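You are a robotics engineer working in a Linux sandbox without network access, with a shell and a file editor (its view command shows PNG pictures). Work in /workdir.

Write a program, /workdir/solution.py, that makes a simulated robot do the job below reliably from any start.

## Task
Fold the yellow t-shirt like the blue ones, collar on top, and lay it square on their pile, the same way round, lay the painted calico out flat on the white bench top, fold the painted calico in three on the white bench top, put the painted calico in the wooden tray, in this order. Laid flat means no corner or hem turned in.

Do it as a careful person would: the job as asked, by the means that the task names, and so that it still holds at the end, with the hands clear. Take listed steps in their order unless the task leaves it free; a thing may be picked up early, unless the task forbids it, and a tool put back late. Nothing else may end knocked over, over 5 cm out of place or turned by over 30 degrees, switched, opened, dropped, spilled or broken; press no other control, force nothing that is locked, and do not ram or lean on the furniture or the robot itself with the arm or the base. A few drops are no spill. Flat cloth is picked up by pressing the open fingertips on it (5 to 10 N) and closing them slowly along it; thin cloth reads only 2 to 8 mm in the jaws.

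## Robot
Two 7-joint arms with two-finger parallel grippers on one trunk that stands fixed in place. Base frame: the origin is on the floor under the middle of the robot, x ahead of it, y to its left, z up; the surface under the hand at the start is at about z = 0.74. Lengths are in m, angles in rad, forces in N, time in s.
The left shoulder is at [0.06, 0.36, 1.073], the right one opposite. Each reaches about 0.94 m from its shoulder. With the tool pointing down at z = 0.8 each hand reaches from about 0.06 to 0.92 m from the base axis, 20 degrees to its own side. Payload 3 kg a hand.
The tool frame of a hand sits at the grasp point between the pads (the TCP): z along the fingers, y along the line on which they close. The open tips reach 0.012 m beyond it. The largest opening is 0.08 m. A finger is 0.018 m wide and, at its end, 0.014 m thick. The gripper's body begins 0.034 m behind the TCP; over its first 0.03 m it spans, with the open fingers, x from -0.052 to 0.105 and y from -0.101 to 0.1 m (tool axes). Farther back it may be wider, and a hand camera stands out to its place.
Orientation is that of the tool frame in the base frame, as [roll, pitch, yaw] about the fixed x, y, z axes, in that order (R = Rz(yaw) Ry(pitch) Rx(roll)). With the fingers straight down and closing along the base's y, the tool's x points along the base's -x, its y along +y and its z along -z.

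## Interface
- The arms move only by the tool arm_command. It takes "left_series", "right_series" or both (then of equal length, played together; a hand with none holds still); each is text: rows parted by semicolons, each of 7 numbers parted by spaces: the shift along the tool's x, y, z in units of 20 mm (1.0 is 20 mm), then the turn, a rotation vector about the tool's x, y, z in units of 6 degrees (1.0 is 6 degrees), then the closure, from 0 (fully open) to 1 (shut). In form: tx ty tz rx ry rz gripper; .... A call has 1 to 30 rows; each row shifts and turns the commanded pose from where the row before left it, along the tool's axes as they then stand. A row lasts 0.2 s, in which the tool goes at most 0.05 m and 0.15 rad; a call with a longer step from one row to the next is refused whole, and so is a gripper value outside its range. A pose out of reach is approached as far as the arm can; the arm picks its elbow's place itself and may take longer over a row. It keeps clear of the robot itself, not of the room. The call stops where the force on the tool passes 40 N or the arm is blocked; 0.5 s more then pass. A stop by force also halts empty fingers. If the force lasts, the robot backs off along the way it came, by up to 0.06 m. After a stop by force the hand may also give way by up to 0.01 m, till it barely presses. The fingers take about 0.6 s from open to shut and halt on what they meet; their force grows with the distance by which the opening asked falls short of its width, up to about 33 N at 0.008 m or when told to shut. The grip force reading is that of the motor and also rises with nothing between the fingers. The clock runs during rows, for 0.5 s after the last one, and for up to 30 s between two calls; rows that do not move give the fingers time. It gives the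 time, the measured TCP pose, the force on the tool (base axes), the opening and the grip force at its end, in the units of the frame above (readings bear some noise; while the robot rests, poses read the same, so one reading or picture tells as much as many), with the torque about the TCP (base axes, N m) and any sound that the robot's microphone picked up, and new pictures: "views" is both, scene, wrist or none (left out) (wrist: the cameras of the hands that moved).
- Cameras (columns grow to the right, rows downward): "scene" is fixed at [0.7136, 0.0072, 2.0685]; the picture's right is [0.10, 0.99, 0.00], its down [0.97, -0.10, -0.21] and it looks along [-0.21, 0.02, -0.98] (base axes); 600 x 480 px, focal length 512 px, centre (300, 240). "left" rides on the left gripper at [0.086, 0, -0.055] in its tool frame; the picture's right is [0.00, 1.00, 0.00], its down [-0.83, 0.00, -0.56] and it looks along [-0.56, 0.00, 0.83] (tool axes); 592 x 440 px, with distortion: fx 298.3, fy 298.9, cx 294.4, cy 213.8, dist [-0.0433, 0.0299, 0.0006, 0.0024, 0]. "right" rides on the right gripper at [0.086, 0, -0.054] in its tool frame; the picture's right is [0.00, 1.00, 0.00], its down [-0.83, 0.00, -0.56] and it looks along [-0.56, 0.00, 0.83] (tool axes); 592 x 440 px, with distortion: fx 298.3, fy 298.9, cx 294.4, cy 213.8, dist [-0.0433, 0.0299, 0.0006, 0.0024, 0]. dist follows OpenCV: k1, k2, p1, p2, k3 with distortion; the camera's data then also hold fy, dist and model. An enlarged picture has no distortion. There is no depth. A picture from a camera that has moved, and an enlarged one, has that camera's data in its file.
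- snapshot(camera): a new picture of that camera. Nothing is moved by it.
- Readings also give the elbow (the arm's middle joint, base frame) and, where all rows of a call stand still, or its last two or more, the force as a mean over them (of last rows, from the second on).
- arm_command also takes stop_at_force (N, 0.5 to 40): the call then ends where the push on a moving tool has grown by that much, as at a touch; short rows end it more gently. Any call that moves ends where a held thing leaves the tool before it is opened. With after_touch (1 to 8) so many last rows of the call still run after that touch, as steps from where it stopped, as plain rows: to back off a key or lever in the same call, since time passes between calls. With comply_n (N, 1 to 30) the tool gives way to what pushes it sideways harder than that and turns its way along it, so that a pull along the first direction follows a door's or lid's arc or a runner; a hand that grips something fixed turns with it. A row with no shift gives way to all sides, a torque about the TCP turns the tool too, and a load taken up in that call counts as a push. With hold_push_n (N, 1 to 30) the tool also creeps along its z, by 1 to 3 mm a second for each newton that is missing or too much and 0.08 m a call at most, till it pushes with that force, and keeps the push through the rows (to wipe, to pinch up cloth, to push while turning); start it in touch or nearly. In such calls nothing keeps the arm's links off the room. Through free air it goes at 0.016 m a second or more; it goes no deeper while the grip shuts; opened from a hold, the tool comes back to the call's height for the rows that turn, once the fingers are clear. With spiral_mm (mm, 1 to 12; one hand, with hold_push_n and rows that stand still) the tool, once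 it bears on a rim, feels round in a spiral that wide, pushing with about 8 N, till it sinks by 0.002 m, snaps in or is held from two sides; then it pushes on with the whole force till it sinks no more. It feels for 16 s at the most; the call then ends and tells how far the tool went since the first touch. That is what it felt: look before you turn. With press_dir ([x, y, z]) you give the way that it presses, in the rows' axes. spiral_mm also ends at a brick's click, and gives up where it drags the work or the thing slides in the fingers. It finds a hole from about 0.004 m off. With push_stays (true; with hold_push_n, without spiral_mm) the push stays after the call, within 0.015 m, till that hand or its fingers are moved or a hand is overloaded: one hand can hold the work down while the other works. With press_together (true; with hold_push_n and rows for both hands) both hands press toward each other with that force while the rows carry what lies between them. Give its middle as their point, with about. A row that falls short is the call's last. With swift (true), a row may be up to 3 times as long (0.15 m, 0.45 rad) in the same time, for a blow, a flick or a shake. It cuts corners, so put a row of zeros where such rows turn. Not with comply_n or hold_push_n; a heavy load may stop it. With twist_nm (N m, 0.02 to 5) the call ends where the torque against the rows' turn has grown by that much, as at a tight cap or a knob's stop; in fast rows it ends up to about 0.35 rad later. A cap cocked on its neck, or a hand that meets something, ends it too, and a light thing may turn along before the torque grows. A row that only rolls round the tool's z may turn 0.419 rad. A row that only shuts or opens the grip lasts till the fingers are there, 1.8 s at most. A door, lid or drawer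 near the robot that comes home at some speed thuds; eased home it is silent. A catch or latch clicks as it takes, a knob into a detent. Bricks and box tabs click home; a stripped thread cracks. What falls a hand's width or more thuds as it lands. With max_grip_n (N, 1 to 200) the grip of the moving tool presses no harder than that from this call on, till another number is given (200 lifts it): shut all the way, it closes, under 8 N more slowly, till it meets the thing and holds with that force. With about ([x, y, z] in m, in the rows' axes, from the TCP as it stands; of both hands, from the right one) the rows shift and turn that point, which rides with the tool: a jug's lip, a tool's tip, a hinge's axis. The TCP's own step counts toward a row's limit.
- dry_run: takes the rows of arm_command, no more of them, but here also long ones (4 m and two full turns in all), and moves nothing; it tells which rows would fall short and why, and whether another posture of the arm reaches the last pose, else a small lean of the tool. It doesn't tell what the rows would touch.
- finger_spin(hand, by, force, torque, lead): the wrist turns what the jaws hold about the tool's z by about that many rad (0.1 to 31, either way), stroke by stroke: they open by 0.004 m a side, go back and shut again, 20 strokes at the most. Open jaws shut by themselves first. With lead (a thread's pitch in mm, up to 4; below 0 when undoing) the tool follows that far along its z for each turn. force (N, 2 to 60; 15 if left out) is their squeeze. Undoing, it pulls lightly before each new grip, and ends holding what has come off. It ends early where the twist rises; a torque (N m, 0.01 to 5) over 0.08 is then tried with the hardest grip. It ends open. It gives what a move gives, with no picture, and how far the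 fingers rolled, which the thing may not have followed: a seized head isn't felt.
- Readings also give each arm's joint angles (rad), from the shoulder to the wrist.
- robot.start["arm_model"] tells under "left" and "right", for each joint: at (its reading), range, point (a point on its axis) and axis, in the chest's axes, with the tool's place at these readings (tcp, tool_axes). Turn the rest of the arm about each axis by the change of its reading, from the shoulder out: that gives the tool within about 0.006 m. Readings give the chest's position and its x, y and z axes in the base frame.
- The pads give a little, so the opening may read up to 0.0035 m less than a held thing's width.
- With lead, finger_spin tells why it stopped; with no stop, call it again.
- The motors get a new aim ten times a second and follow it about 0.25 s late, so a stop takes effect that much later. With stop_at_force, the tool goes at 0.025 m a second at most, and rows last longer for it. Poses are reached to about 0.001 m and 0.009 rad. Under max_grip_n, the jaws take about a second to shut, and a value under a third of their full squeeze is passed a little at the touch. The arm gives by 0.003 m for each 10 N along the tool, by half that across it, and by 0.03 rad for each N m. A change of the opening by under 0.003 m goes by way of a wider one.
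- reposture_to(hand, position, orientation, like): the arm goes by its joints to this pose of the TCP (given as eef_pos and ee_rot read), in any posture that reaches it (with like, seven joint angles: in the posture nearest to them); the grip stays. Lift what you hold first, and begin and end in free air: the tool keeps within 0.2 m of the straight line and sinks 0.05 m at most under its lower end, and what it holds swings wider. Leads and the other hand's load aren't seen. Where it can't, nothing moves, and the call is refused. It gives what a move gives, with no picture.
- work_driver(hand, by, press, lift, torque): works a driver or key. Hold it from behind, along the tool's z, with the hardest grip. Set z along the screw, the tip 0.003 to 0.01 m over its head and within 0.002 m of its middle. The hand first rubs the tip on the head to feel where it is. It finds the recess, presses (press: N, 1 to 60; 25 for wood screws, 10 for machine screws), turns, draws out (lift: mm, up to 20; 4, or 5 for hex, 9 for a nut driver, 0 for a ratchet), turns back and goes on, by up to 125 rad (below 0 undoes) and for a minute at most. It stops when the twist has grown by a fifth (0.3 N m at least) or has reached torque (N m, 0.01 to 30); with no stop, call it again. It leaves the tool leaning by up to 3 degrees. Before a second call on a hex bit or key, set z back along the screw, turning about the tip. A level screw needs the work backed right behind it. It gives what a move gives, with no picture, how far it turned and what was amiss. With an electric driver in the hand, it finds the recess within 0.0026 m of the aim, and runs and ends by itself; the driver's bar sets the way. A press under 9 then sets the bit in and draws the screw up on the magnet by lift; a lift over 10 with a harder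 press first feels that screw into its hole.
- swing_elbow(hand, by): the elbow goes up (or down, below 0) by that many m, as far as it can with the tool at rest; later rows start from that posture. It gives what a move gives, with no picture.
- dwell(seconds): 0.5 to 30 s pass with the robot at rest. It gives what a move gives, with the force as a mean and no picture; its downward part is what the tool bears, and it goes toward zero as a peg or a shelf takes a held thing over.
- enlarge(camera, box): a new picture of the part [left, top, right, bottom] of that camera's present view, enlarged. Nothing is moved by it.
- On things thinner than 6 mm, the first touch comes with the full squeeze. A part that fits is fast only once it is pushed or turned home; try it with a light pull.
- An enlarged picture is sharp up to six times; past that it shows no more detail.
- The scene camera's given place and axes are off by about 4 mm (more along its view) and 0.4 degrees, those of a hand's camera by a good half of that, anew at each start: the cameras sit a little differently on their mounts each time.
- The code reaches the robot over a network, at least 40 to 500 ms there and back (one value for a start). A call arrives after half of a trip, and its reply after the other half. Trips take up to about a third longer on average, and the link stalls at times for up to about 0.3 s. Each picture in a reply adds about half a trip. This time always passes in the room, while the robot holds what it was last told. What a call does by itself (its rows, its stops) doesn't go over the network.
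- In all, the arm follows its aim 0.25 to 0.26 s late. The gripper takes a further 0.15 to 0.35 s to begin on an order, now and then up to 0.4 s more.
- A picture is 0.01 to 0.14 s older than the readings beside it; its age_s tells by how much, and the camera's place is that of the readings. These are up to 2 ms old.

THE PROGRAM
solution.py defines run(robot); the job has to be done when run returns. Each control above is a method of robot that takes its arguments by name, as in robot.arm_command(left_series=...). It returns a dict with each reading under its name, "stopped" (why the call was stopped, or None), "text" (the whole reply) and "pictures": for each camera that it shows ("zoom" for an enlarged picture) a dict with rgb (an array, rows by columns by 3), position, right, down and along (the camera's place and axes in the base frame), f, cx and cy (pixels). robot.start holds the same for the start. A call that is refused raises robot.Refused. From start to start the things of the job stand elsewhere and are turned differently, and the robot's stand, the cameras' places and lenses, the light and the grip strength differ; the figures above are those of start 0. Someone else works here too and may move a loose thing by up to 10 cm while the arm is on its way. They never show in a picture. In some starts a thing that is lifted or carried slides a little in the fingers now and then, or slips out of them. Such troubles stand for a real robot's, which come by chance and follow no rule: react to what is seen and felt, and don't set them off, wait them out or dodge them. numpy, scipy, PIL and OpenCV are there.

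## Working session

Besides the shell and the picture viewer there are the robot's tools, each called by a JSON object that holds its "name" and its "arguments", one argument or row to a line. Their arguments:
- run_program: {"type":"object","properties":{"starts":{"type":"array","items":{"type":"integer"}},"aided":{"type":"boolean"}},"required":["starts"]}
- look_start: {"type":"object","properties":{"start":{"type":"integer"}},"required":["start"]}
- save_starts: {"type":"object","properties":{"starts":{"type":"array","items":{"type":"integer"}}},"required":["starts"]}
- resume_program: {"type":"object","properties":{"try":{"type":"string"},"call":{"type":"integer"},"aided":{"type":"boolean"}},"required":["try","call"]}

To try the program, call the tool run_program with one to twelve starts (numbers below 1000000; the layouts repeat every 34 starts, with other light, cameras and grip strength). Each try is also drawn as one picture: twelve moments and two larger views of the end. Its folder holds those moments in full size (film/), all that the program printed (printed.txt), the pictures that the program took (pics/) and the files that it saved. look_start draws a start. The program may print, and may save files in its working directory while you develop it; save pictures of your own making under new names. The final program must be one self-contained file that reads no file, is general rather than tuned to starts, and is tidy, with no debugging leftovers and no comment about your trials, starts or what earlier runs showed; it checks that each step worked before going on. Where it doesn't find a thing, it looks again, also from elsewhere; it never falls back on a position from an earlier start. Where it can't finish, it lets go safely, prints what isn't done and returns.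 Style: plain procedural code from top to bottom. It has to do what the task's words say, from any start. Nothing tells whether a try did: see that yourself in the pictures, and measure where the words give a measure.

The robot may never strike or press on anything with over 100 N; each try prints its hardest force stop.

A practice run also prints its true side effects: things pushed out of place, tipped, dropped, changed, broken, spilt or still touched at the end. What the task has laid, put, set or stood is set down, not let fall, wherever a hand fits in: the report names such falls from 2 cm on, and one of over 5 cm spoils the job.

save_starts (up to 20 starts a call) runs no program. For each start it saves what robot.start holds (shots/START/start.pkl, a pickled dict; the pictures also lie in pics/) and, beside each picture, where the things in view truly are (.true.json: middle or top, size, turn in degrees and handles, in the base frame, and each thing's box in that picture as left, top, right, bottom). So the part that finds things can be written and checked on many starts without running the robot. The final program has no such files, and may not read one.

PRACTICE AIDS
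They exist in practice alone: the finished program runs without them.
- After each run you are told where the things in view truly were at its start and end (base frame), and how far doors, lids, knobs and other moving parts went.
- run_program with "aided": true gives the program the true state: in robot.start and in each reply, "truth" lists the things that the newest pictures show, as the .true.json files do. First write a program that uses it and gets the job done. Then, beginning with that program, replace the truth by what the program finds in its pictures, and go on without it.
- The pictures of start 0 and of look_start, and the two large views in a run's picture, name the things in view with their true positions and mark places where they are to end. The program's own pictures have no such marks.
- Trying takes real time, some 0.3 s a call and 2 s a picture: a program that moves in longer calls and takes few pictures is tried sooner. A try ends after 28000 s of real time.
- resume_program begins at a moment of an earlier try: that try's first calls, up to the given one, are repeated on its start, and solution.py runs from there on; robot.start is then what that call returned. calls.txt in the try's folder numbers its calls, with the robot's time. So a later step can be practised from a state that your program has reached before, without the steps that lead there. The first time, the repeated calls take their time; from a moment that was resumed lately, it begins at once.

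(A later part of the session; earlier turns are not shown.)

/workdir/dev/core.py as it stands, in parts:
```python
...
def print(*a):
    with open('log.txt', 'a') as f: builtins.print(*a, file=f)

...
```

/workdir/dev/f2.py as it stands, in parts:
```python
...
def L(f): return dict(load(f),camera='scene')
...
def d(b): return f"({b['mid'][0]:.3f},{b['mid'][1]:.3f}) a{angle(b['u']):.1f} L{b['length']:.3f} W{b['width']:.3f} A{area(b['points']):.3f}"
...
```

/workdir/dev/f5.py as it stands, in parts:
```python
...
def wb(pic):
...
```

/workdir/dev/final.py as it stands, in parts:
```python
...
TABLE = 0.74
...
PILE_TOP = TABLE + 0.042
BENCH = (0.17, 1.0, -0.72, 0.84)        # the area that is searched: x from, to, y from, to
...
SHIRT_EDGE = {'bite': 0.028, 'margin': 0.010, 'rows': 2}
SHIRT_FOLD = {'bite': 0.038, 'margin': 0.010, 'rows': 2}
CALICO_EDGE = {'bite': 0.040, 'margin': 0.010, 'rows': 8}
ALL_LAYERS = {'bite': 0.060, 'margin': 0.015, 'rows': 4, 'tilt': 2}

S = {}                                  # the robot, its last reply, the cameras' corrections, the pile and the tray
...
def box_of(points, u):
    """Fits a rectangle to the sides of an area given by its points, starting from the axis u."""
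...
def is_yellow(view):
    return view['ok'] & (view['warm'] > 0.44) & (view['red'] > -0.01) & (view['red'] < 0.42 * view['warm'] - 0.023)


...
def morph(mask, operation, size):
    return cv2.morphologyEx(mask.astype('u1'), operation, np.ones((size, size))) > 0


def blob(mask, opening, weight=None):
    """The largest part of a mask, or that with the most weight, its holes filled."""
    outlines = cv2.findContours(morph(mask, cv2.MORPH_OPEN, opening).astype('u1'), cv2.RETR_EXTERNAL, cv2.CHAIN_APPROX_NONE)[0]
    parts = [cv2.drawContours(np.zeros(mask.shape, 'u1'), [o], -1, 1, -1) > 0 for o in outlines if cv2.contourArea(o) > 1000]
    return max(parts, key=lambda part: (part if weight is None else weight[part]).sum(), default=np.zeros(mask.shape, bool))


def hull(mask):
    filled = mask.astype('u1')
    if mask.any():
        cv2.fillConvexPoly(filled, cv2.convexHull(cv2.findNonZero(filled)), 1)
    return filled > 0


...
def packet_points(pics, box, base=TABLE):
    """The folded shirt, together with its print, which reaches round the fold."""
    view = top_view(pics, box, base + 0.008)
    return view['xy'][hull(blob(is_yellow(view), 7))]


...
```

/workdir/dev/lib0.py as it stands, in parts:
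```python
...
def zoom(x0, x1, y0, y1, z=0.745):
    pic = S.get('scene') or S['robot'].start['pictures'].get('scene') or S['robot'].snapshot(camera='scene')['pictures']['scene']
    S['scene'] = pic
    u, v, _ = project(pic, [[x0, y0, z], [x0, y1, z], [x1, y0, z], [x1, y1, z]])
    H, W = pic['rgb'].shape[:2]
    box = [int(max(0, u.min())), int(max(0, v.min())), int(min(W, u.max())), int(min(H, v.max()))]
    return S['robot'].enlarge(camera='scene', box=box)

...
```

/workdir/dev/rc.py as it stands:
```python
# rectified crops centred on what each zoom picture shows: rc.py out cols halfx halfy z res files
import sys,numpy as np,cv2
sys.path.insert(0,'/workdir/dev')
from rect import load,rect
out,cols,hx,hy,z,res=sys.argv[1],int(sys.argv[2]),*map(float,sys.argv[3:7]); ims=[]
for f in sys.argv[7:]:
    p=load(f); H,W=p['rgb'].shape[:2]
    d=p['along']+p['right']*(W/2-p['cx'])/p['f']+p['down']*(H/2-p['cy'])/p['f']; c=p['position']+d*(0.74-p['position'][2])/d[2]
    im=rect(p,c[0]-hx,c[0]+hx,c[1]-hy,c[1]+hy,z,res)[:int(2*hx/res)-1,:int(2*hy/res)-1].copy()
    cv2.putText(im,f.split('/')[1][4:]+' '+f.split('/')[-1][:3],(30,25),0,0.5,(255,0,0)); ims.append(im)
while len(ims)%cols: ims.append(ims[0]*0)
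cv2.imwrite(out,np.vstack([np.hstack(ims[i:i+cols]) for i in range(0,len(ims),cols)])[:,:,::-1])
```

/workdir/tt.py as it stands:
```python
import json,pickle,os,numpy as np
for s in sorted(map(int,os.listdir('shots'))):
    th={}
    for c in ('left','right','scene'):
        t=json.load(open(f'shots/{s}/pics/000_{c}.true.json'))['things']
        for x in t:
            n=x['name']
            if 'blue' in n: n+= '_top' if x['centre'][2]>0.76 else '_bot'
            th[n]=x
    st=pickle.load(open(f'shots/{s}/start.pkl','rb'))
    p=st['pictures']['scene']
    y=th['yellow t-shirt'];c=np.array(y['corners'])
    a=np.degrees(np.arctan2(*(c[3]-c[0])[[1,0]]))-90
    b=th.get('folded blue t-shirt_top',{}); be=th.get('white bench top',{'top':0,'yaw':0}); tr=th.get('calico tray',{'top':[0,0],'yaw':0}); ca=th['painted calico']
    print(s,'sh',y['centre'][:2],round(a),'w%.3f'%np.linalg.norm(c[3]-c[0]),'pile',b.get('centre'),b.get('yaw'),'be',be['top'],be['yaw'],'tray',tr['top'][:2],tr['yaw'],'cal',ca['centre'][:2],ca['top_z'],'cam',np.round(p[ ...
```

```bash
cd /workdir && sed -n 660,960p dev/final.py; cat dev/mk2.sh; cat dev/hook.py; cat dev/var.py
```

```text
            return strip, length
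        shift = np.array([hem_line() + strip['length'] / 2, lane]) - mid
        if attempt < 3 and (np.abs(shift).max() > 0.015 or abs(angle(u)) > 5):
            slide({h: (mid + SIDE[h] * 0.14 * u, 0) for h in HANDS}, mid, [(shift, -angle(u))], thick=0.006)
            continue
        at = end_pinches(strip, -1)
        if pinch(at, is_yellow, attempt < 2, thick=0.004, **SHIRT_EDGE):
            # The hem goes a little past the collar, as the pinch that lifts the packet draws it back.
            flap = length / 2 + 0.013 - SHIRT_EDGE['bite']
            fold_over(at, -u, {h: flap for h in at}, 0.016, rows=18)
    raise RuntimeError('its hem could not be folded up')


def look_at_packet(length):
    packet = box_of(look(packet_points, 'the yellow shirt'), X)
    if not is_rectangle(packet, length / 2, S['pile']['width'], 0.045):
        raise RuntimeError('it has come out of its folds')
    return packet


def turn_packet(packet, length, lane):
    """Turns the packet half round, so that lifting it by its fold and draping it brings the collar on top, far end."""
    goal = np.array([0.48, lane])
    shift = goal - packet['mid']
    slide({'right': (packet['mid'], -45)}, packet['mid'], [(shift, 0), (shift, 184 - angle(packet['u']))], 0.012, 0.08)
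    if abs(state('right')[3] - 139 + angle(packet['u'])) > 30:
        raise RuntimeError('it could not be turned round')
    return look_at_packet(length)


def over_pile(hand, along, z):
    """The state of a hand that holds the shirt's fold over the pile; it leans where that helps its reach."""
    pile = S['pile']
    p = pile['mid'] + along * pile['u'] + (SIDE[hand] * 0.068 + 0.003) * pile['v']
    if hand == 'left':
        lean = (0, -np.interp(reach(hand, pile['mid'] + 0.123 * pile['u']), [0.7, 0.88], [8, 25]))
    else:
        lean = (-np.interp(reach(hand, p), [0.19, 0.32], [30, 0]), 0)
    return spot(p, z, yaw_along(pile['u'], -90 * SIDE[hand]), 1, lean)


def drape_on_pile(packet):
    """Lifts the pinched packet and lays it on the pile, collar end first. Tells whether it got there."""
    follow('pile', pile_points)
    far, near, u = 0.135, -0.075, S['pile']['u']
    lean = -over_pile('right', near, 1)[4]
    low = PILE_TOP + 0.026 + np.interp(lean, [10, 30], [0, 0.008])
    lift = peel(HANDS, packet['u'], 0.21)
    across = plan({h: lift[h][-1] for h in HANDS}, {h: [over_pile(h, far, 1.02)] for h in HANDS}, 0.03, 8)
    down = {h: np.array([over_pile(h, far + (near - far) * t, low + 0.185 * (1 - t ** 1.25)) for t in np.linspace(0, 1, 18)])
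            for h in HANDS}
    if not carry([lift, across, down]):
        let_go({h: packet['u'] for h in HANDS})
        return False
    paths = {}
    for h in HANDS:
        s = np.r_[state(h)[:6], closure(0.035)]
        outward = 0.02 * lean * u * (h == 'right')
        paths[h] = np.array([s] * 4 + [shifted(s, outward * rise - u * min(0.018, 1.8 * rise), rise)
                                       for rise in (0.004, 0.008, 0.02, 0.05, 0.09)])
    send(paths)
    return True


def fold_and_stack_shirt():
    shirt = look_at_shirt()
    half, keep = shirt['width'] / 2, S['pile']['width'] / 2 - 0.003
    sleeve = (farthest(shirt['points'], shirt['v']) - shirt['hem']) @ shirt['v']
    shirt = fold_left_side(shirt, half, keep)
    fold_right_side(shirt, sleeve, keep)

    calico_end = look(calico_points, 'the calico')[:, 1].max()
    lane = min(max(0.04, S['pile']['mid'][1] + 0.26, calico_end + keep + 0.01), 0.12)
    packet, length = fold_hem_to_collar(lane)
    packet = turn_packet(packet, length, lane)

    for attempt in range(4):
        if pinch(end_pinches(packet, 1), is_yellow, attempt == 0, thick=0.012, **SHIRT_FOLD) and drape_on_pile(packet):
            break
        packet = look_at_packet(length)
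    else:
        raise RuntimeError('the folded shirt could not be lifted')
    laid, pile = box_of(look(laid_packet_points, 'the yellow shirt'), S['pile']['u']), S['pile']
    square = np.linalg.norm(laid['mid'] - pile['mid']) < 0.04 and abs(angle(laid['u']) - angle(pile['u'])) < 15
    if not square or not is_rectangle(laid, length / 2, pile['width'], 0.05):
        raise RuntimeError("it doesn't lie square on the pile")


# ---------------------------------------------------------------------------------------------- the calico

def look_at_calico():
    """The calico; its axis u points to the left and v toward the robot."""
    return box_of(look(calico_points, 'the calico'), Y)


def free_span():
    """The y from and to which the bench is free between the pile and the tray."""
    return S['pile']['points'][:, 1].max(), S['tray']['points'][:, 1].min()


def work_place():
    """Where the flat calico's middle should lie: its right edge a hand's breadth from the pile, clear of the tray."""
    right, left = free_span()
    return np.array([hem_line() + 0.045 + CALICO[1] / 2, min(max(0.05, right + 0.105 + CALICO[0] / 2), left - 0.02 - CALICO[0] / 2)])


def is_flat(cloth):
    """Whether the calico has its full size and all four corners."""
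    diagonals = [np.linalg.norm(corner(cloth, 1, j) - corner(cloth, -1, -j)) for j in (1, -1)]
    return (cloth['length'] > CALICO[0] - 0.011 and cloth['width'] > CALICO[1] - 0.014
            and area(cloth['points']) > 0.93 * CALICO[0] * CALICO[1] and min(diagonals) > np.hypot(*CALICO) - 0.025)


def slide_calico(cloth, goal):
    """Slides the calico to the goal, round the pile. While the left hand can't reach it, the right one pulls it over."""
    mid, u, v = cloth['mid'], cloth['u'], cloth['v']
    thick = 0.0 if is_flat(cloth) else 0.008
    turn, shift = 90 - angle(u), goal - mid
    at = {h: (mid + SIDE[h] * 0.11 * u + 0.04 * v, -90 * SIDE[h]) for h in HANDS}
    if reach('left', at['left'][0]) > REACH or mid[1] < -0.17:
        p = mid + 0.38 * cloth['length'] * u + 0.04 * v
        farthest_y = SHOULDER['right'][1] + np.sqrt(max(REACH ** 2 - (p[0] - SHOULDER['right'][0]) ** 2, 0))
        slide({'right': (p, 0)}, p, [(min(shift[1], farthest_y - p[1]) * Y, turn)], thick)
    else:
        past_pile = max(free_span()[0] + 0.03 + cloth['length'] / 2 - mid[1], 0)
        slide(at, mid, [(past_pile * Y, turn), (shift, turn)], thick)


def stretch(cloth, edge):
    """Strokes the calico taut between the two corners of its near (1) or far (-1) edge."""
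    at = {h: corner(cloth, SIDE[h], edge) - 0.03 * SIDE[h] * cloth['u'] - 0.045 * edge * cloth['v'] for h in HANDS}
    line = at['left'] - at['right']
    stroke = line * max((CALICO[0] - 0.048) / np.linalg.norm(line) - 1, 0.02) / 2
    yaw = {h: yaw_along(cloth['v'], -90 * SIDE[h]) for h in HANDS}
    places = {h: [(at[h] + SIDE[h] * stroke * t, yaw[h]) for t in np.linspace(0, 1, 9)] for h in HANDS}
    press_along({h: (at[h], yaw[h]) for h in HANDS}, places, 0.003, 0.03)


def hang_out(cloth, goal):
    """Lifts the calico by its near corners, so that it hangs open, and drapes it on the bench again."""
    at = {h: (corner(cloth, SIDE[h], 1) - 0.025 * SIDE[h] * cloth['u'], cloth['v'], -90 * SIDE[h]) for h in HANDS}
    if pinch(at, is_coloured, False, **CALICO_EDGE):
        half = min(CALICO[0] / 2 - 0.025, 0.56 * np.linalg.norm(at['left'][0] - at['right'][0]))
        lift = peel(HANDS, cloth['v'], CALICO[1] - 0.04)
        down = {h: np.array([spot(goal + (0.15 - 0.245 * t) * X + SIDE[h] * half * Y, TOUCH + 0.004 + 0.23 * (1 - t ** 1.2),
                                  -90 * SIDE[h]) for t in np.linspace(0, 1, 18)]) for h in HANDS}
        across = plan({h: lift[h][-1] for h in HANDS}, {h: [shifted(down[h][0], (0, 0), 0.03)] for h in HANDS}, 0.025, 4)
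        carry([lift, across, down])
        let_go({h: -X for h in HANDS}, sweep=0.035)


def lay_calico_flat():
    remedies = ['stretch', 'hang out', 'stretch', 'hang out']
    for _ in range(12):
        cloth, goal = look_at_calico(), work_place()
        if np.linalg.norm(cloth['mid'] - goal) > 0.03 or abs(angle(cloth['u']) - 90) > 8:
            slide_calico(cloth, goal)
        elif is_flat(cloth):
            return cloth
        elif not remedies:
            break
        elif remedies.pop(0) == 'stretch':
            stretch(cloth, 1)
            stretch(look_at_calico(), -1)
        else:
            hang_out(cloth, goal)
    raise RuntimeError("it doesn't come to lie flat")


def fold_calico_end(cloth, end, flap, wary):
    """Folds the left (1) or right (-1) end over by `flap`, or first slides the calico to where both hands get at it."""
    mid, u, n = cloth['mid'], cloth['u'], end * cloth['u']
    corners = {h: corner(cloth, end, -SIDE[h]) for h in HANDS}
    inset = min(0.017, ((corners['right'] - corners['left']) @ cloth['v'] - IN_LINE) / 2)
    at = {h: (corners[h] + SIDE[h] * inset * cloth['v'], n, 0) for h in HANDS}
    right, left = free_span()
    y = [p[1] for p in corners.values()]
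    if end == 1:
        shift = -max(0, max(y) + 0.035 - left, 1.1 * (reach('right', at['right'][0] - 0.015 * n) - REACH))
    else:
        shift = max(0, right + 0.09 - min(y))
    if abs(shift) > 0.004:
        slide({h: (mid + SIDE[h] * 0.09 * u, -90 * SIDE[h]) for h in HANDS}, mid, [((shift - 0.01 * end) * Y, 0)], 0.002)
    elif pinch(at, is_coloured, wary, **CALICO_EDGE):
        crease = mid @ n + cloth['length'] / 2 - flap
        flaps = {h: at[h][0] @ n - crease - CALICO_EDGE['bite'] - 0.003 for h in at}
        fold_over(at, n, flaps, 0.006 if end == 1 else 0.004, sweep=0.035)


def fold_calico_in_three(cloth):
    third = cloth['length'] / 3
    for attempt in range(9):
        if cloth['length'] > 2.4 * third:
            cloth = cloth if is_flat(cloth) else lay_calico_flat()
            fold_calico_end(cloth, -1, third - 0.001, attempt == 0)
        elif cloth['length'] > 1.4 * third:
            fold_calico_end(cloth, 1, cloth['length'] / 2 - 0.001, attempt == 1)
        elif is_rectangle(cloth, third, CALICO[1], 0.045):
            return cloth
        else:
            break
        cloth = look_at_calico()
    raise RuntimeError("its folds didn't come out right")


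def over_tray(along, z, lean):
    """The left hand's state over the tray. It leans outward to keep off the wall, and inward near its own shoulder."""
    tray = S['tray']
    p = tray['mid'] + along * tray['u']
    lean -= np.interp(reach('left', p), [0.19, 0.30], [25, 0])
    return spot(p, z, yaw_along(tray['u'], -90), 1, lean * tray['u'])


def drape_in_tray(cloth, least_gap):
    """Lifts the pinched calico, if all its layers are in the fingers, and lays it in the tray. Tells whether it did."""
    follow('tray', tray_points)
    hang = cloth['width'] - ALL_LAYERS['bite']
    far = cloth['width'] / 2 + 0.005
    lift = peel(['left'], cloth['v'], hang)
    across = plan({'left': lift['left'][-1]}, {'left': [over_tray(far, TOUCH + hang + 0.07, 35)]}, 0.025, 7)
    down = {'left': np.array([over_tray(far - (hang + 0.008) * t, TOUCH + 0.011 + (hang + 0.012) * (1 - t), 35 * max(0, 1 - 2 * t))
                              for t in np.linspace(0, 1, 20)])}
    if gap('left') > least_gap and carry([lift, across, down]):
        let_go({'left': -S['tray']['u']}, sweep=0.035)
        return True
    let_go({'left': cloth['v']}, sweep=0.035)
    return False


def put_calico_in_tray(cloth):
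    size = cloth['length'], cloth['width']
    for attempt in range(6):
        end = cloth['mid'] + cloth['width'] / 2 * cloth['v']
        if end[0] < hem_line() or reach('left', end) < 0.3:
            slide({'left': (cloth['mid'], 0)}, cloth['mid'], [(0.05 * X, 0)])
        elif pinch({'left': (end, cloth['v'], -90)}, is_coloured, attempt == 0, thick=0.003, **ALL_LAYERS):
            if drape_in_tray(cloth, 0.0034 if attempt < 3 else 0.0027):
                break
        cloth = look_at_calico()
        if not is_rectangle(cloth, *size, 0.045):
            raise RuntimeError('it has come out of its folds')
    else:
        raise RuntimeError('it could not be lifted')

    for attempt in range(3):
        points = look(tray_points, 'the tray', 0.06)
        tray = S['tray'] = box_of(points, S['tray']['u'])
        stowed = box_of(look(stowed_calico_points, 'the calico', 0.015), tray['u'])
        if inside(stowed['points'], tray, -0.01).mean() > 0.995:
            return
        if attempt < 2:
            turn = angle(tray['u']) - angle(stowed['u'])
            slide({'left': (stowed['mid'], 0)}, stowed['mid'], [(tray['mid'] - stowed['mid'], turn)], 0.009)
    if inside(stowed['points'], tray, 0).mean() < 0.97:
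        raise RuntimeError("it hangs over the tray's rim")


# ---------------------------------------------------------------------------------------------- the job

def let_go_safely():
    """Sets down whatever is in the fingers, opens them and takes the hands away."""
    full = [h for h in HANDS if holds(h)]
    if full:
        move({h: [np.r_[state(h)[:2], TOUCH + 0.01, state(h)[3:]]] for h in full}, step=0.02, stop_at_force=4)
        let_go({h: X for h in full}, sweep=0)
    park()


def run(robot):
    S.update(robot=robot, now=robot.start, warp=np.eye(2, 3), grip={h: closure(robot.start[h + '_finger_gap']) for h in HANDS},
             white={camera: np.array([0.09, 0.16]) for camera in HANDS + ('scene',)})
    steps = ['fold the yellow shirt and lay it on the pile', 'lay the calico flat', 'fold the calico in three',
             'put the calico in the tray']
    try:
        calibrate_cameras()
        find_pile_and_tray()
        fold_and_stack_shirt()
        steps.pop(0)
        cloth = lay_calico_flat()
        steps.pop(0)
        cloth = fold_calico_in_three(cloth)
        steps.pop(0)
        put_calico_in_tray(cloth)
        print('Done.')
    except (RuntimeError, robot.Refused) as trouble:
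        print(f'Not done: {steps[0]} ({trouble})', *steps[1:], sep='; ')
        let_go_safely()
#!/bin/bash
cd /workdir; cat dev/final.py "$@" > solution.py; python3 -m py_compile solution.py; date


# ---- development logging
import builtins, time as _time
_t0 = _time.time()
def _log(*a):
    with open('log.txt', 'a') as f: builtins.print(*a, file=f)
def _hands():
    r = S['now']
    return f"t{r['clock']:.0f} " + ' '.join(f"{h[0]}({r[h+'_eef_pos'][0]:.3f},{r[h+'_eef_pos'][1]:.3f},{r[h+'_eef_pos'][2]:.4f} g{r[h+'_finger_gap']*1000:.1f}/{r[h+'_grip_force']:.0f})" for h in HANDS if r[h+'_eef_pos'][2] < 1.2)
def _wrap(name, after):
    f = globals()[name]
    def g(*a, **k):
        r = f(*a, **k); after(r, *a, **k); return r
    globals()[name] = g
def _sent(r, *a, **k):
    for l in S['now']['text'].split('\n'):
        if '(row' in l and 'short' in l or 'would meet' in l: _log('!REACH', l[:5], l[l.find('(row'):][:110])
    if not r: _log('!SEND', str(S['now']['stopped'])[:90], _hands())
def _looked(r, f, *a, **k):
    try:
        b = box_of(r, Y if f is calico_points else long_axis(r, X) if f is tray_points else X)
        _log('look', f.__name__[:-7], f"({b['mid'][0]:.3f},{b['mid'][1]:.3f}) a{angle(b['u']):.1f} L{b['length']:.3f}/{np.ptp(r @ b['u']):.3f} W{b['width']:.3f}/{np.ptp(r @ b['v']):.3f} A{area(r):.4f}")
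    except Exception as e: _log('look', e)
_wrap('send', _sent); _wrap('look', _looked)
_wrap('pinch', lambda r, *a, **k: _log('pinch' if r else '!PINCH', _hands()))
_wrap('carry', lambda r, *a, **k: _log('carry' if r else '!CARRY', _hands()))
_wrap('edge_shift', lambda r, pic, *a, **k: _log('edge', pic['camera'][0], None if r is None else round(r * 1000)))
_wrap('press_along', lambda r, *a, **k: _log('press', _hands()))
_wrap('hand_survey', lambda r: _log('!HAND SURVEY'))
_wrap('follow', lambda r, key, f: _log('follow', np.round(S[key]['mid'], 3)))
_wrap('calibrate_cameras', lambda r: _log('warp', np.round(S['warp'].ravel(), 4), {k: np.round(v, 2).tolist() for k, v in S['white'].items()}))
_wrap('run', lambda r, robot: _log('end', _hands(), round(_time.time() - _t0)))
_V=[dict(bite=0.038,margin=0.010,rows=2),dict(bite=0.038,margin=0.010,rows=2,tilt=5),dict(bite=0.05,margin=0.012,rows=3,tilt=3),dict(bite=0.03,margin=0.015,rows=2,tilt=8)]
_run0=run
def run(robot):
    k=[0, 1, 2, 25, 7, 16, 28, 18, 20, 13, 6, 26].index(start_id(robot))
    SHIRT_FOLD.update(_V[k%4]); _log('variant',SHIRT_FOLD); _run0(robot)
```

```bash
cd /workdir && cp dev/final.py dev/final_017.py && python3 - <<'E'
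s=open('dev/final.py').read()
def rep(a,b,n=1):
    global s
    assert s.count(a)==n,(a,s.count(a))
    s=s.replace(a,b)
rep("SHIRT_FOLD = {'bite': 0.038, 'margin': 0.010, 'rows': 2}","SHIRT_FOLD = {'bite': 0.030, 'margin': 0.015, 'rows': 2, 'tilt': 8}")
rep("'margin': 0.015, 'rows': 4, 'tilt': 2}","'margin': 0.015, 'rows': 7, 'tilt': 2}")
rep("length / 2 + 0.013 - SHIRT_EDGE","length / 2 + 0.006 - SHIRT_EDGE")
rep("return view['xy'][hull(blob(is_yellow(view), 7))]","return view['xy'][hull(blob(morph(view['warm'] > 0.35, cv2.MORPH_CLOSE, 15), 7, is_yellow(view)))]")
rep("[0.19, 0.32], [30, 0]","[0.19, 0.38], [30, 0]")
rep("[0.19, 0.30], [25, 0]","[0.19, 0.36], [25, 0]")
rep("third - 0.001, attempt == 0","third - 0.007, attempt == 0")
rep("cloth['length'] / 2 - 0.001, attempt == 1","cloth['length'] / 2 + 0.009, attempt == 1")
open('dev/final.py','w').write(s)
E
cat dev/f7.py | head -50; cat dev/sum.sh; cat dev/tr.py; cat dev/pick.py; for s in 1 28 20; do echo == $s; grep -n -B3 -A3 '!' runs/017_*/*$s/log.txt 2>/dev/null | head -0; done; ls runs | tail -15
```

```text
import sys; sys.path.insert(0,'/workdir/dev')
from f5 import *
S.update(warp=np.eye(2,3),white={})
seen=set()
for f in sorted(glob.glob('/workdir/runs/01*/pics/005_scene.png')):
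    s=int(f.split('start')[1].split('/')[0])
    if s in seen: continue
    seen.add(s)
    pic=L(f); wb(pic); th=truth(s)
    S['pile']=box_of(pile_points([pic],BENCH),X); T=tray_points([pic],BENCH); S['tray']=box_of(T,long_axis(T,X))
    c=box_of(calico_points([pic],BENCH),Y); sh=shirt_points([pic],BENCH)
    print(s,'P',d(S['pile']),'| T',d(S['tray']),'| C',d(c),th['painted calico']['centre'][:2],'| S %.3f'%area(sh))
#!/bin/bash
# sum.sh run starts : compact summary of hook logs
r=$1; shift
for s in "$@"; do f=runs/${r}_start$s/log.txt; echo "== $s $(grep variant $f | cut -c9- | tr -d "'{}:")"; grep -E '^!' $f | cut -c1-170
echo "  " $(grep -E '^pinch|^carry' $f | sed -E 's/\([-0-9.]+,[-0-9.]+,0.([0-9]+) g([0-9.]+)\/[0-9]+\)/\2/g; s/pinch t[0-9]+/|/; s/carry t[0-9]+/>/')
echo "  " $(grep -E 'look (pile|laid)' $f | cut -d' ' -f2-6)
echo "  " $(grep -E 'look (calico|stowed)' $f | tail -n +2 | cut -d' ' -f5-7 | sed -E 's/0\././g; s/$/ |/'); done
import sys,re,numpy as np
for s in sys.argv[2:]:
    L=open(f'runs/{sys.argv[1]}_start{s}/log.txt').read().split('\n')
    def g(k,i=-1):
        l=[l for l in L if l.startswith('look '+k)][i]; return [float(x) for x in re.findall(r'-?\d+\.\d+',l)]
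    def rel(a,b):
        t=np.radians(b[2]); d=np.array(a[:2])-b[:2]; return f"du {1000*(d@[np.cos(t),np.sin(t)]):5.0f} dv {1000*(d@[-np.sin(t),np.cos(t)]):5.0f} da {a[2]-b[2]:5.1f} L {a[3]:.3f}/{a[4]:.3f} W {a[5]:.3f}/{a[6]:.3f}"
    try: print(f'{s:>4} shirt',rel(g('laid'),g('pile')),'| calico',rel(g('stowed'),g('tray')))
    except IndexError: print(s,'incomplete')
# pick.py out run regex nth halfx halfy z res cols starts : rectified crops of the zoom that belongs to the nth matching look line
import sys,glob,subprocess,re
out,run,rx,nth,hx,hy,z,res,cols=sys.argv[1:10]; fs=[]
for s in sys.argv[10:]:
    d=f'runs/{run}_start{s}'; zs=sorted(glob.glob(d+'/pics/*zoom.png'))[1:]; ls=[l for l in open(d+'/log.txt') if l.startswith('look')]
    assert len(zs)==len(ls),(s,len(zs),len(ls))
    fs.append([z_ for z_,l in zip(zs,ls) if re.search(rx,l)][int(nth)])
subprocess.run(['python3','dev/rc.py',out,cols,hx,hy,z,res]+fs)
== 1
== 28
== 20
016_start28
016_start6
016_start7
017_start0
017_start1
017_start13
017_start16
017_start18
017_start2
017_start20
017_start25
017_start26
017_start28
017_start6
017_start7
```

```bash
cd /workdir && for s in 1 28 20; do echo == $s; grep -n -B3 -A3 '^!' runs/017_start$s/log.txt | cut -c1-200; done; cat dev/f2.py | head -30; cat dev/f5.py | head -30
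```

```text
== 1
31-pinch t178 l(0.575,0.113,0.7600 g8.9/11) r(0.577,-0.022,0.7607 g7.6/32)
32-follow [ 0.45  -0.262]
33-carry t191 l(0.375,-0.194,0.8089 g8.2/9) r(0.376,-0.330,0.8095 g7.6/33)
34:!REACH right (row 5: the arm would meet the robot's body; short by 0.008 m and 0.0 rad)
35:!SEND None t193 l(0.367,-0.195,0.8120 g35.2/0) r(0.376,-0.330,0.8082 g35.3/0)
36:!REACH right (row 1: the arm would meet the robot's body; short by 0.012 m and 0.0 rad)
37:!SEND None t194 l(0.367,-0.195,0.8195 g35.2/0) r(0.376,-0.330,0.8082 g35.3/0)
38:!REACH right (row 1: the arm would meet the robot's body; short by 0.012 m and 0.0 rad)
39:!SEND None t194 l(0.367,-0.195,0.8196 g35.2/0) r(0.376,-0.330,0.8083 g35.3/0)
40:!REACH right (row 1: the arm would meet the robot's body; short by 0.012 m and 0.0 rad)
41:!SEND None t201 r(0.376,-0.330,0.8083 g35.3/0)
42-look laid_packet (0.452,-0.267) a0.6 L0.214/0.221 W0.184/0.189 A0.0387
43-look calico (0.718,-0.370) a87.1 L0.269/0.282 W0.220/0.264 A0.0606
44-press t220 r(0.684,0.126,0.7543 g59.6/0)
== 28
31-pinch t178 l(0.584,0.147,0.7608 g9.7/32) r(0.582,0.014,0.7603 g8.5/20)
32-follow [ 0.45  -0.237]
33-carry t191 l(0.377,-0.165,0.8110 g9.3/31) r(0.372,-0.300,0.8099 g8.3/18)
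34:!REACH right (row 5: the arm would meet the robot's body; short by 0.007 m and 0.0 rad)
35:!SEND None t198 l(0.369,-0.164,0.8129 g35.0/0) r(0.371,-0.300,0.8087 g35.3/0)
36:!REACH right (row 1: the arm would meet the robot's body; short by 0.012 m and 0.0 rad)
37:!SEND None t199 l(0.369,-0.164,0.8197 g35.0/0) r(0.371,-0.300,0.8087 g35.3/0)
38:!REACH right (row 1: the arm would meet the robot's body; short by 0.012 m and 0.0 rad)
39:!SEND None t200 l(0.369,-0.164,0.8195 g35.0/0) r(0.371,-0.300,0.8087 g35.3/0)
40:!REACH right (row 1: the arm would meet the robot's body; short by 0.011 m and 0.0 rad)
41:!SEND None t206 r(0.371,-0.300,0.8089 g35.3/0)
42-look laid_packet (0.435,-0.241) a0.9 L0.208/0.211 W0.187/0.189 A0.0381
43-look calico (0.740,-0.234) a88.4 L0.418/0.434 W0.267/0.282 A0.1134
44-press t221 r(0.705,0.097,0.7539 g60.3/0)
== 20
43-edge r 0
44-pinch t274 l(0.602,-0.042,0.7539 g2.6/38) r(0.369,-0.043,0.7538 g2.5/38)
45-carry t278 l(0.604,0.151,0.7585 g2.6/38) r(0.371,0.166,0.7577 g2.5/38)
46:!REACH left  (row 3: the arm would meet the other arm; short by 0.011 m and 0.0 rad)
47:!SEND None t282 l(0.646,0.191,0.8715 g30.4/0) r(0.323,0.213,0.8802 g30.3/0)
48-look calico (0.489,0.200) a89.4 L0.275/0.285 W0.268/0.273 A0.0740
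49-edge l 6
50-edge r None
--
55-pinch t340 l(0.372,0.152,0.7548 g9.4/36)
56-follow [0.414 0.524]
57-carry t353 l(0.334,0.523,0.7662 g5.4/38)
58:!REACH left  (row 9: the arm would meet the robot's body; short by 0.035 m and 0.0 rad)
59:!SEND None t358 l(0.292,0.523,0.7918 g30.5/0)
60:!REACH left  (row 1: the arm would meet the robot's body; short by 0.028 m and 0.0 rad)
61:!SEND None t358 l(0.292,0.523,0.7919 g30.5/0)
62:!REACH left  (row 1: the arm would meet the robot's body; short by 0.028 m and 0.0 rad)
63:!SEND None t359 l(0.292,0.523,0.7919 g30.5/0)
64-look tray (0.414,0.524) a0.0 L0.348/0.348 W0.207/0.207 A0.0723
65-look stowed_calico (0.424,0.523) a-1.1 L0.263/0.267 W0.137/0.144 A0.0354
66-end t363  2602
import sys,json,pickle,os,glob,numpy as np,cv2,time
sys.path.insert(0,'/workdir/dev')
from rect import load, rect
from final import *
def white(pic):
    S.update(warp=np.eye(2,3),white={c:np.array([0.09,0.16]) for c in HANDS+('scene',)})
    view=top_view([pic],(0.33,0.85,-0.25,0.45))
    plain = view['ok'] & (np.abs(view['warm']) < 0.12) & (np.abs(view['red']) < 0.15)
    if plain.sum() > 2000:
        plain &= view['light'] > np.percentile(view['light'][plain], 90) - 0.3
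        S['white']['scene'] += [np.median(view[k][plain]) for k in ('red', 'warm')]
def L(f): return dict(load(f),camera='scene')
def truth(s):
    th={}
    for c in ('left','right','scene'):
        for x in json.load(open(f'/workdir/shots/{s%34}/pics/000_{c}.true.json'))['things']: th[x['name']]=x
    return th
def d(b): return f"({b['mid'][0]:.3f},{b['mid'][1]:.3f}) a{angle(b['u']):.1f} L{b['length']:.3f} W{b['width']:.3f} A{area(b['points']):.3f}"
if __name__=='__main__':
  seen=set()
  for f in sorted(glob.glob('/workdir/runs/01*/pics/005_scene.png')):
    s=int(f.split('start')[1].split('/')[0])
    if s in seen: continue
    seen.add(s)
    pic=L(f); white(pic); th=truth(s)
    S['pile']=box_of(pile_points([pic],BENCH),X); T=tray_points([pic],BENCH); S['tray']=box_of(T,long_axis(T,X))
    c=box_of(calico_points([pic],BENCH),Y); sh=shirt_points([pic],BENCH)
    print(s,'P',d(S['pile']),'| T',d(S['tray']),th.get('calico tray',{}).get('top'),'| C',d(c),'| S %.3f'%area(sh))
import sys; sys.path.insert(0,'/workdir/dev')
from f2 import *
np.set_printoptions(precision=2,suppress=True,linewidth=200)
def wb(pic):
    S['white'][pic['camera']]=np.array([0.09,0.16])
    for w in (0.3,0.1):
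        view=top_view([pic],(0.33,0.85,-0.25,0.45))
        plain = view['ok'] & (np.abs(view['warm']) < w) & (np.abs(view['red']) < w)
        if plain.sum() > 2000:
            plain &= view['light'] > np.percentile(view['light'][plain], 90) - 0.3
            S['white'][pic['camera']] += [np.median(view[k][plain]) for k in ('red', 'warm')]
    return S['white'][pic['camera']].copy()
if __name__=='__main__':
  S.update(warp=np.eye(2,3),white={})
  for s in sorted(map(int,os.listdir('/workdir/shots'))):
    st=pickle.load(open(f'/workdir/shots/{s}/start.pkl','rb'))
    o=[]
    for c in ('scene','left','right'):
        pic=dict(st['pictures'][c],camera=c); o+=[c[0],wb(pic),int(np.percentile(pic['rgb'][...,0],90)),'%.2f'%(pic['rgb'][...,0]>252).mean()]
    print(s,*o)
```

```bash
cd /workdir && python3 tt.py | head -50
```

```text
0 sh [0.478, 0.02] 0 w0.333 pile [0.354, -0.372, 0.771] -93.0 be [0.547, 0.0, 0.74] -90.0 tray [0.384, 0.477] -3.0 cal [0.676, -0.444] 0.748 cam [0.71 0.01 2.07] 512
1 sh [0.587, 0.088] 74 w0.357 pile [0.453, -0.261, 0.771] -87.0 be [0.647, 0.05, 0.74] -90.0 tray [0.517, 0.475] 0.0 cal [0.722, -0.366] 0.783 cam [ 0.86 -0.44  2.33] 576
2 sh [0.528, 0.02] 0 w0.333 pile [0.397, -0.367, 0.771] -89.0 be [0.597, 0.0, 0.74] -90.0 tray [0.732, 0.457] 2.0 cal [0.672, -0.416] 0.783 cam [ 0.68 -0.07  2.07] 475
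3 sh [0.528, 0.12] 0 w0.333 pile [0.405, -0.263, 0.771] -89.0 be [0.597, 0.1, 0.74] -90.0 tray [0.599, 0.537] -6.0 cal [0.703, -0.319] 0.75 cam [0.64 0.03 2.07] 501
4 sh [0.512, 0.134] 0 w0.333 pile [0.404, -0.272, 0.771] -86.0 be [0.597, 0.1, 0.74] -90.0 tray [0.467, 0.525] 0.0 cal [0.712, -0.326] 0.744 cam [ 0.53 -0.23  2.03] 398
5 sh [0.516, 0.088] -1 w0.333 pile [0.405, -0.328, 0.771] -88.0 be [0.597, 0.05, 0.74] -90.0 tray [0.467, 0.475] 0.0 cal [0.699, -0.347] 0.748 cam [0.8  0.31 2.02] 424
6 sh [0.478, 0.12] 0 w0.333 pile [0.353, -0.278, 0.771] -92.0 be [0.547, 0.1, 0.74] -90.0 tray [0.425, 0.549] -165.0 cal [0.686, -0.32] 0.748 cam [0.65 0.08 2.07] 479
7 sh [0.578, 0.24] -1 w0.333 pile [0.451, -0.167, 0.771] -91.0 be [0.647, 0.2, 0.74] -90.0 tray [0.517, 0.625] 0.0 cal [0.752, -0.198] 0.749 cam [ 0.81 -0.19  2.01] 480
8 sh [0.588, 0.147] 0 w0.333 pile [0.46, -0.263, 0.771] -86.0 be [0.647, 0.1, 0.74] -90.0 tray [0.517, 0.525] 0.0 cal [0.767, -0.295] 0.748 cam [ 0.68 -0.04  2.07] 332
9 sh [0.578, 0.12] 0 w0.333 pile [0.453, -0.275, 0.771] -91.0 be [0.647, 0.1, 0.74] -90.0 tray [0.599, 0.573] -173.0 cal [0.759, -0.322] 0.75 cam [ 0.76 -0.26  2.01] 438
10 sh [0.578, 0.17] 0 w0.333 pile [0.455, -0.232, 0.771] -89.0 be [0.647, 0.15, 0.74] -90.0 tray [0.596, 0.597] 7.0 cal [0.751, -0.248] 0.748 cam [ 0.79 -0.21  2.02] 465
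11 sh [0.566, 0.044] 1 w0.333 pile [0.449, -0.383, 0.771] -90.0 be [0.647, 0.0, 0.74] -90.0 tray [0.517, 0.425] 0.0 cal [0.754, -0.382] 0.75 cam [ 0.8  -0.28  2.03] 456
12 sh [0.478, 0.12] 0 w0.333 pile [0.359, -0.242, 0.771] -89.0 be [0.547, 0.1, 0.74] -90.0 tray [0.51, 0.552] -168.0 cal [0.664, -0.326] 0.748 cam [ 0.66 -0.14  2.05] 466
13 sh [0.478, 0.02] 0 w0.333 pile [0.35, -0.357, 0.771] -89.0 be [0.547, 0.0, 0.74] -90.0 tray [0, 0] 0 cal [0.652, -0.435] 0.748 cam [ 0.72 -0.36  2.01] 443
14 sh [0.528, 0.07] 0 w0.333 pile [0.402, -0.289, 0.771] -93.0 be [0.597, 0.05, 0.74] -90.0 tray [0.602, 0.513] -180.0 cal [0.689, -0.356] 0.749 cam [ 0.79 -0.24  2.02] 493
15 sh [0.578, 0.17] 0 w0.333 pile [0.455, -0.213, 0.771] -89.0 be [0.647, 0.15, 0.74] -90.0 tray [0.691, 0.604] -1.0 cal [0.762, -0.272] 0.748 cam [ 0.83 -0.16  2.03] 509
16 sh [0.578, 0.22] 0 w0.333 pile [0.451, -0.187, 0.771] -88.0 be [0.647, 0.2, 0.74] -90.0 tray [0.511, 0.655] 172.0 cal [0.744, -0.213] 0.75 cam [0.74 0.51 2.05] 343
17 sh [0.578, 0.12] 0 w0.333 pile [0.453, -0.295, 0.771] -90.0 be [0.647, 0.1, 0.74] -90.0 tray [0.521, 0.565] -172.0 cal [0.75, -0.325] 0.748 cam [ 0.8  -0.09  2.05] 472
18 sh [0.458, 0.136] 3 w0.332 pile [0.357, -0.261, 0.771] -89.0 be [0.547, 0.1, 0.74] -90.0 tray [0.417, 0.525] 0.0 cal [0.694, -0.327] 0.743 cam [0.76 0.23 2.05] 532
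19 sh [0.528, 0.07] 0 w0.333 pile [0.402, -0.321, 0.771] -89.0 be [0.597, 0.05, 0.74] -90.0 tray [0.494, 0.529] 2.0 cal [0.724, -0.364] 0.749 cam [ 0.63 -0.24  2.03] 408
20 sh [0.443, 0.133] 1 w0.333 pile [0.353, -0.249, 0.771] -85.0 be [0.547, 0.1, 0.74] -90.0 tray [0.417, 0.525] 0.0 cal [0.65, -0.325] 0.748 cam [0.74 0.2  2.06] 465
21 sh [0.528, 0.12] 0 w0.333 pile [0.395, -0.279, 0.771] -88.0 be [0.597, 0.1, 0.74] -90.0 tray [0.49, 0.539] -4.0 cal [0.697, -0.305] 0.75 cam [ 0.74 -0.01  2.06] 471
22 sh [0.581, 0.032] -1 w0.333 pile [0.401, -0.366, 0.771] -92.0 be [0.597, 0.0, 0.74] -90.0 tray [0.467, 0.425] 0.0 cal [0.702, -0.435] 0.748 cam [ 0.73 -0.34  2.02] 439
23 sh [0.478, 0.07] 0 w0.333 pile [0.355, -0.3, 0.771] -85.0 be [0.547, 0.05, 0.74] -90.0 tray [0.474, 0.455] -177.0 cal [0.657, -0.379] 0.748 cam [ 0.59 -0.13  2.06] 441
24 sh [0.528, 0.07] 0 w0.333 pile [0.409, -0.319, 0.771] -88.0 be [0.597, 0.05, 0.74] -90.0 tray [0.551, 0.478] -167.0 cal [0.704, -0.391] 0.747 cam [ 0.83 -0.3   1.99] 482
25 sh [0.561, 0.028] 0 w0.333 pile [0.448, -0.338, 0.771] -90.0 be [0.647, 0.0, 0.74] -90.0 tray [0.517, 0.425] 0.0 cal [0.722, -0.416] 0.783 cam [ 0.79 -0.25  2.04] 455
26 sh [0.528, 0.07] 0 w0.333 pile [0.405, -0.313, 0.771] -89.0 be [0.597, 0.05, 0.74] -90.0 tray [0.485, 0.492] 18.0 cal [0.697, -0.376] 0.749 cam [ 0.62 -0.04  2.07] 430
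27 sh [0.521, 0.085] 1 w0.332 pile [0.405, -0.313, 0.771] -89.0 be [0.597, 0.05, 0.74] -90.0 tray [0.467, 0.475] 0.0 cal [0.716, -0.336] 0.747 cam [ 0.82 -0.04  2.05] 469
28 sh [0.586, 0.185] 0 w0.333 pile [0.452, -0.241, 0.771] -91.0 be [0.647, 0.15, 0.74] -90.0 tray [0.517, 0.575] 0.0 cal [0.738, -0.236] 0.749 cam [0.49 0.12 2.08] 532
29 sh [0.552, 0.193] -1 w0.333 pile [0.452, -0.219, 0.771] -87.0 be [0.647, 0.15, 0.74] -90.0 tray [0.517, 0.575] 0.0 cal [0.742, -0.236] 0.748 cam [0.56 0.27 2.08] 467
30 sh [0.621, 0.186] 0 w0.333 pile [0.455, -0.213, 0.771] -89.0 be [0.647, 0.15, 0.74] -90.0 tray [0.517, 0.575] 0.0 cal [0.773, -0.247] 0.749 cam [ 0.84 -0.16  2.02] 487
31 sh [0.578, 0.07] 0 w0.333 pile [0.45, -0.356, 0.771] -89.0 be [0.647, 0.05, 0.74] -90.0 tray [0.542, 0.486] 14.0 cal [0.78, -0.37] 0.748 cam [ 0.61 -0.08  2.06] 410
32 sh [0.562, 0.145] 1 w0.333 pile [0.459, -0.234, 0.771] -91.0 be [0.647, 0.1, 0.74] -90.0 tray [0.517, 0.525] 0.0 cal [0.753, -0.316] 0.744 cam [0.78 0.08 2.07] 494
33 sh [0.561, 0.131] -1 w0.333 pile [0.455, -0.263, 0.771] -89.0 be [0.647, 0.1, 0.74] -90.0 tray [0.517, 0.525] 0.0 cal [0.766, -0.333] 0.743 cam [0.57 0.18 2.07] 409
34 sh [0.478, 0.02] 0 w0.333 pile [0.354, -0.372, 0.771] -93.0 be [0.547, 0.0, 0.74] -90.0 tray [0.384, 0.477] -3.0 cal [0.676, -0.444] 0.748 cam [ 0.72 -0.04  2.07] 483
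35 sh [0.587, 0.088] 74 w0.357 pile [0.453, -0.261, 0.771] -87.0 be [0.647, 0.05, 0.74] -90.0 tray [0.517, 0.475] 0.0 cal [0.722, -0.366] 0.783 cam [ 0.49 -0.24  2.03] 383
36 sh [0.528, 0.02] 0 w0.333 pile [0.397, -0.367, 0.771] -89.0 be [0.597, 0.0, 0.74] -90.0 tray [0.732, 0.457] 2.0 cal [0.672, -0.416] 0.783 cam [ 0.76 -0.38  2.  ] 484
69 sh [0.587, 0.088] 74 w0.357 pile [0.453, -0.261, 0.771] -87.0 be [0.647, 0.05, 0.74] -90.0 tray [0.517, 0.475] 0.0 cal [0.722, -0.366] 0.783 cam [0.77 0.01 2.07] 475
70 sh [0.528, 0.02] 0 w0.333 pile [0.397, -0.367, 0.771] -89.0 be [0.597, 0.0, 0.74] -90.0 tray [0.732, 0.457] 2.0 cal [0.672, -0.416] 0.783 cam [ 0.69 -0.33  2.03] 456
104 sh [0.528, 0.02] 0 w0.333 pile [0.397, -0.367, 0.771] -89.0 be [0.597, 0.0, 0.74] -90.0 tray [0.732, 0.457] 2.0 cal [0.672, -0.416] 0.783 cam [ 0.79 -0.19  2.04] 478
```

```bash
cd /workdir && cat > dev/f8.py <<'E'
import sys; sys.path.insert(0,'/workdir/dev')
from f5 import *
import re, final_017 as old
S.update(warp=np.eye(2,3),white={}); old.S=S
for dname in sorted(glob.glob('/workdir/runs/01[67]_start*')):
    zs=sorted(glob.glob(dname+'/pics/*zoom.png'))[1:]; ls=[l for l in open(dname+'/log.txt') if l.startswith('look')]
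    if len(zs)!=len(ls): print(dname,'skip'); continue
    wb(L(dname+'/pics/005_scene.png'))
    for z,l in zip(zs,ls):
        if 'packet' not in l: continue
        pic=L(z); m=[float(x) for x in re.findall(r'-?\d+\.\d+',l)][:2]
        box=(m[0]-.18,m[0]+.18,m[1]-.17,m[1]+.17); base=PILE_TOP if 'laid' in l else TABLE
        a=box_of(old.packet_points([pic],box,base),X); b=box_of(packet_points([pic],box,base),X)
        sc=sorted(f for f in glob.glob(dname+'/pics/*scene.png') if f<z)[-1]
        c=box_of(packet_points([L(sc)],BENCH,base),X)
        print(dname[-11:],l[5:9],d(a),'|',d(b),'|',d(c))
E
python3 dev/f8.py
```

```text
Traceback (most recent call last):
  File "/workdir/dev/f8.py", line 8, in <module>
    wb(L(dname+'/pics/005_scene.png'))
       ~^^^^^^^^^^^^^^^^^^^^^^^^^^^^^
  File "/workdir/dev/f2.py", line 12, in L
    def L(f): return dict(load(f),camera='scene')
                          ~~~~^^^
  File "/workdir/dev/rect.py", line 5, in load
    p=json.load(open(f[:-4]+'.json')); p['rgb']=cv2.imread(f)[:,:,::-1].copy()
                ~~~~^^^^^^^^^^^^^^^^
FileNotFoundError: [Errno 2] No such file or directory: '/workdir/runs/016_start0/pics/005_scene.json'
```

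```bash
cd /workdir && ls runs/016_start0/pics | head -12; ls runs/017_start0/pics | head -12; sed -i "s#wb(L(dname+'/pics/005_scene.png'))#wb(L(sorted(glob.glob(dname+'/pics/*scene.png'))[1]))#" dev/f8.py; python3 dev/f8.py
```

```text
000_left.json
000_left.png
000_right.json
000_right.png
000_scene.json
000_scene.png
002_left.json
002_left.png
003_right.json
003_right.png
006_scene.json
006_scene.png
000_left.json
000_left.png
000_right.json
000_right.png
000_scene.json
000_scene.png
002_left.json
002_left.png
003_right.json
003_right.png
006_scene.json
006_scene.png
/017_start0 pack (0.490,0.039) a2.7 L0.219 W0.185 A0.040 | (0.492,0.038) a1.8 L0.223 W0.186 A0.041 | (0.492,0.039) a2.2 L0.220 W0.184 A0.040
/017_start0 laid (0.371,-0.382) a-9.3 L0.191 W0.182 A0.033 | (0.357,-0.381) a-2.2 L0.211 W0.180 A0.037 | (0.358,-0.381) a-3.1 L0.209 W0.178 A0.037
/017_start1 pack (0.480,0.047) a0.9 L0.225 W0.181 A0.041 | (0.482,0.047) a0.9 L0.228 W0.181 A0.041 | (0.481,0.047) a1.2 L0.224 W0.179 A0.040
/017_start1 laid (0.463,-0.263) a0.4 L0.213 W0.184 A0.039 | (0.462,-0.263) a1.1 L0.215 W0.185 A0.039 | (0.463,-0.263) a0.3 L0.213 W0.184 A0.038
017_start13 pack (0.485,0.056) a2.5 L0.227 W0.182 A0.041 | (0.485,0.057) a2.3 L0.228 W0.183 A0.041 | (0.485,0.056) a2.3 L0.226 W0.181 A0.041
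017_start13 laid (0.350,-0.351) a-4.0 L0.198 W0.181 A0.035 | (0.341,-0.350) a-0.8 L0.216 W0.182 A0.039 | (0.342,-0.350) a-0.9 L0.215 W0.182 A0.038
017_start16 pack (0.480,0.068) a-1.9 L0.222 W0.184 A0.041 | (0.480,0.068) a-1.5 L0.224 W0.184 A0.041 | (0.479,0.068) a-1.3 L0.220 W0.182 A0.040
017_start16 laid (0.455,-0.183) a1.9 L0.215 W0.190 A0.040 | (0.454,-0.183) a1.3 L0.216 W0.192 A0.041 | (0.454,-0.180) a0.7 L0.212 W0.191 A0.040
017_start18 pack (0.475,0.042) a0.6 L0.220 W0.181 A0.039 | (0.476,0.041) a0.9 L0.223 W0.182 A0.040 | (0.476,0.041) a1.0 L0.220 W0.180 A0.039
017_start18 laid (0.361,-0.261) a8.7 L0.187 W0.183 A0.034 | (0.347,-0.262) a-0.6 L0.214 W0.181 A0.038 | (0.347,-0.261) a-0.6 L0.212 W0.180 A0.038
/017_start2 pack (0.478,0.046) a2.1 L0.223 W0.182 A0.040 | (0.479,0.046) a1.6 L0.226 W0.182 A0.041 | (0.479,0.046) a1.9 L0.222 W0.180 A0.040
/017_start2 laid (0.375,-0.366) a0.4 L0.206 W0.178 A0.036 | (0.373,-0.366) a0.5 L0.209 W0.179 A0.037 | (0.374,-0.365) a0.4 L0.204 W0.177 A0.036
017_start20 pack (0.468,0.038) a-0.3 L0.222 W0.184 A0.040 | (0.469,0.038) a-0.5 L0.226 W0.185 A0.041 | (0.469,0.038) a-0.0 L0.224 W0.183 A0.040
017_start20 laid (0.335,-0.247) a6.7 L0.216 W0.185 A0.039 | (0.335,-0.246) a6.9 L0.218 W0.186 A0.039 | (0.335,-0.245) a6.5 L0.216 W0.186 A0.039
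017_start25 pack (0.478,0.053) a1.7 L0.220 W0.180 A0.040 | (0.480,0.053) a1.7 L0.223 W0.181 A0.040 | (0.479,0.053) a1.8 L0.221 W0.180 A0.039
017_start25 laid (0.462,-0.328) a2.0 L0.190 W0.185 A0.035 | (0.451,-0.327) a-3.6 L0.212 W0.186 A0.039 | (0.452,-0.327) a-4.3 L0.212 W0.185 A0.039
017_start26 pack (0.471,0.040) a0.1 L0.226 W0.182 A0.041 | (0.471,0.040) a0.2 L0.226 W0.183 A0.041 | (0.471,0.040) a0.3 L0.224 W0.181 A0.040
017_start26 laid (0.412,-0.321) a6.2 L0.193 W0.189 A0.036 | (0.400,-0.321) a0.4 L0.218 W0.189 A0.040 | (0.400,-0.320) a0.4 L0.215 W0.187 A0.040
017_start28 pack (0.489,0.077) a0.0 L0.224 W0.176 A0.039 | (0.489,0.077) a-0.0 L0.226 W0.177 A0.040 | (0.489,0.077) a-0.2 L0.224 W0.176 A0.039
017_start28 laid (0.435,-0.244) a0.9 L0.208 W0.187 A0.038 | (0.435,-0.243) a0.6 L0.208 W0.187 A0.038 | (0.435,-0.243) a0.9 L0.206 W0.186 A0.038
/017_start6 pack (0.481,0.041) a-1.1 L0.223 W0.184 A0.041 | (0.481,0.041) a-0.8 L0.226 W0.186 A0.041 | (0.481,0.041) a-0.8 L0.221 W0.184 A0.040
/017_start6 laid (0.335,-0.278) a-0.4 L0.203 W0.189 A0.038 | (0.334,-0.279) a-0.2 L0.205 W0.189 A0.038 | (0.335,-0.278) a-0.2 L0.201 W0.188 A0.038
/017_start7 pack (0.484,0.121) a0.1 L0.224 W0.185 A0.042 | (0.485,0.121) a0.0 L0.227 W0.185 A0.042 | (0.485,0.121) a-0.0 L0.224 W0.185 A0.042
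/017_start7 laid (0.464,-0.170) a-3.7 L0.197 W0.193 A0.037 | (0.456,-0.170) a-0.6 L0.214 W0.193 A0.041 | (0.456,-0.170) a-1.2 L0.214 W0.191 A0.040
```

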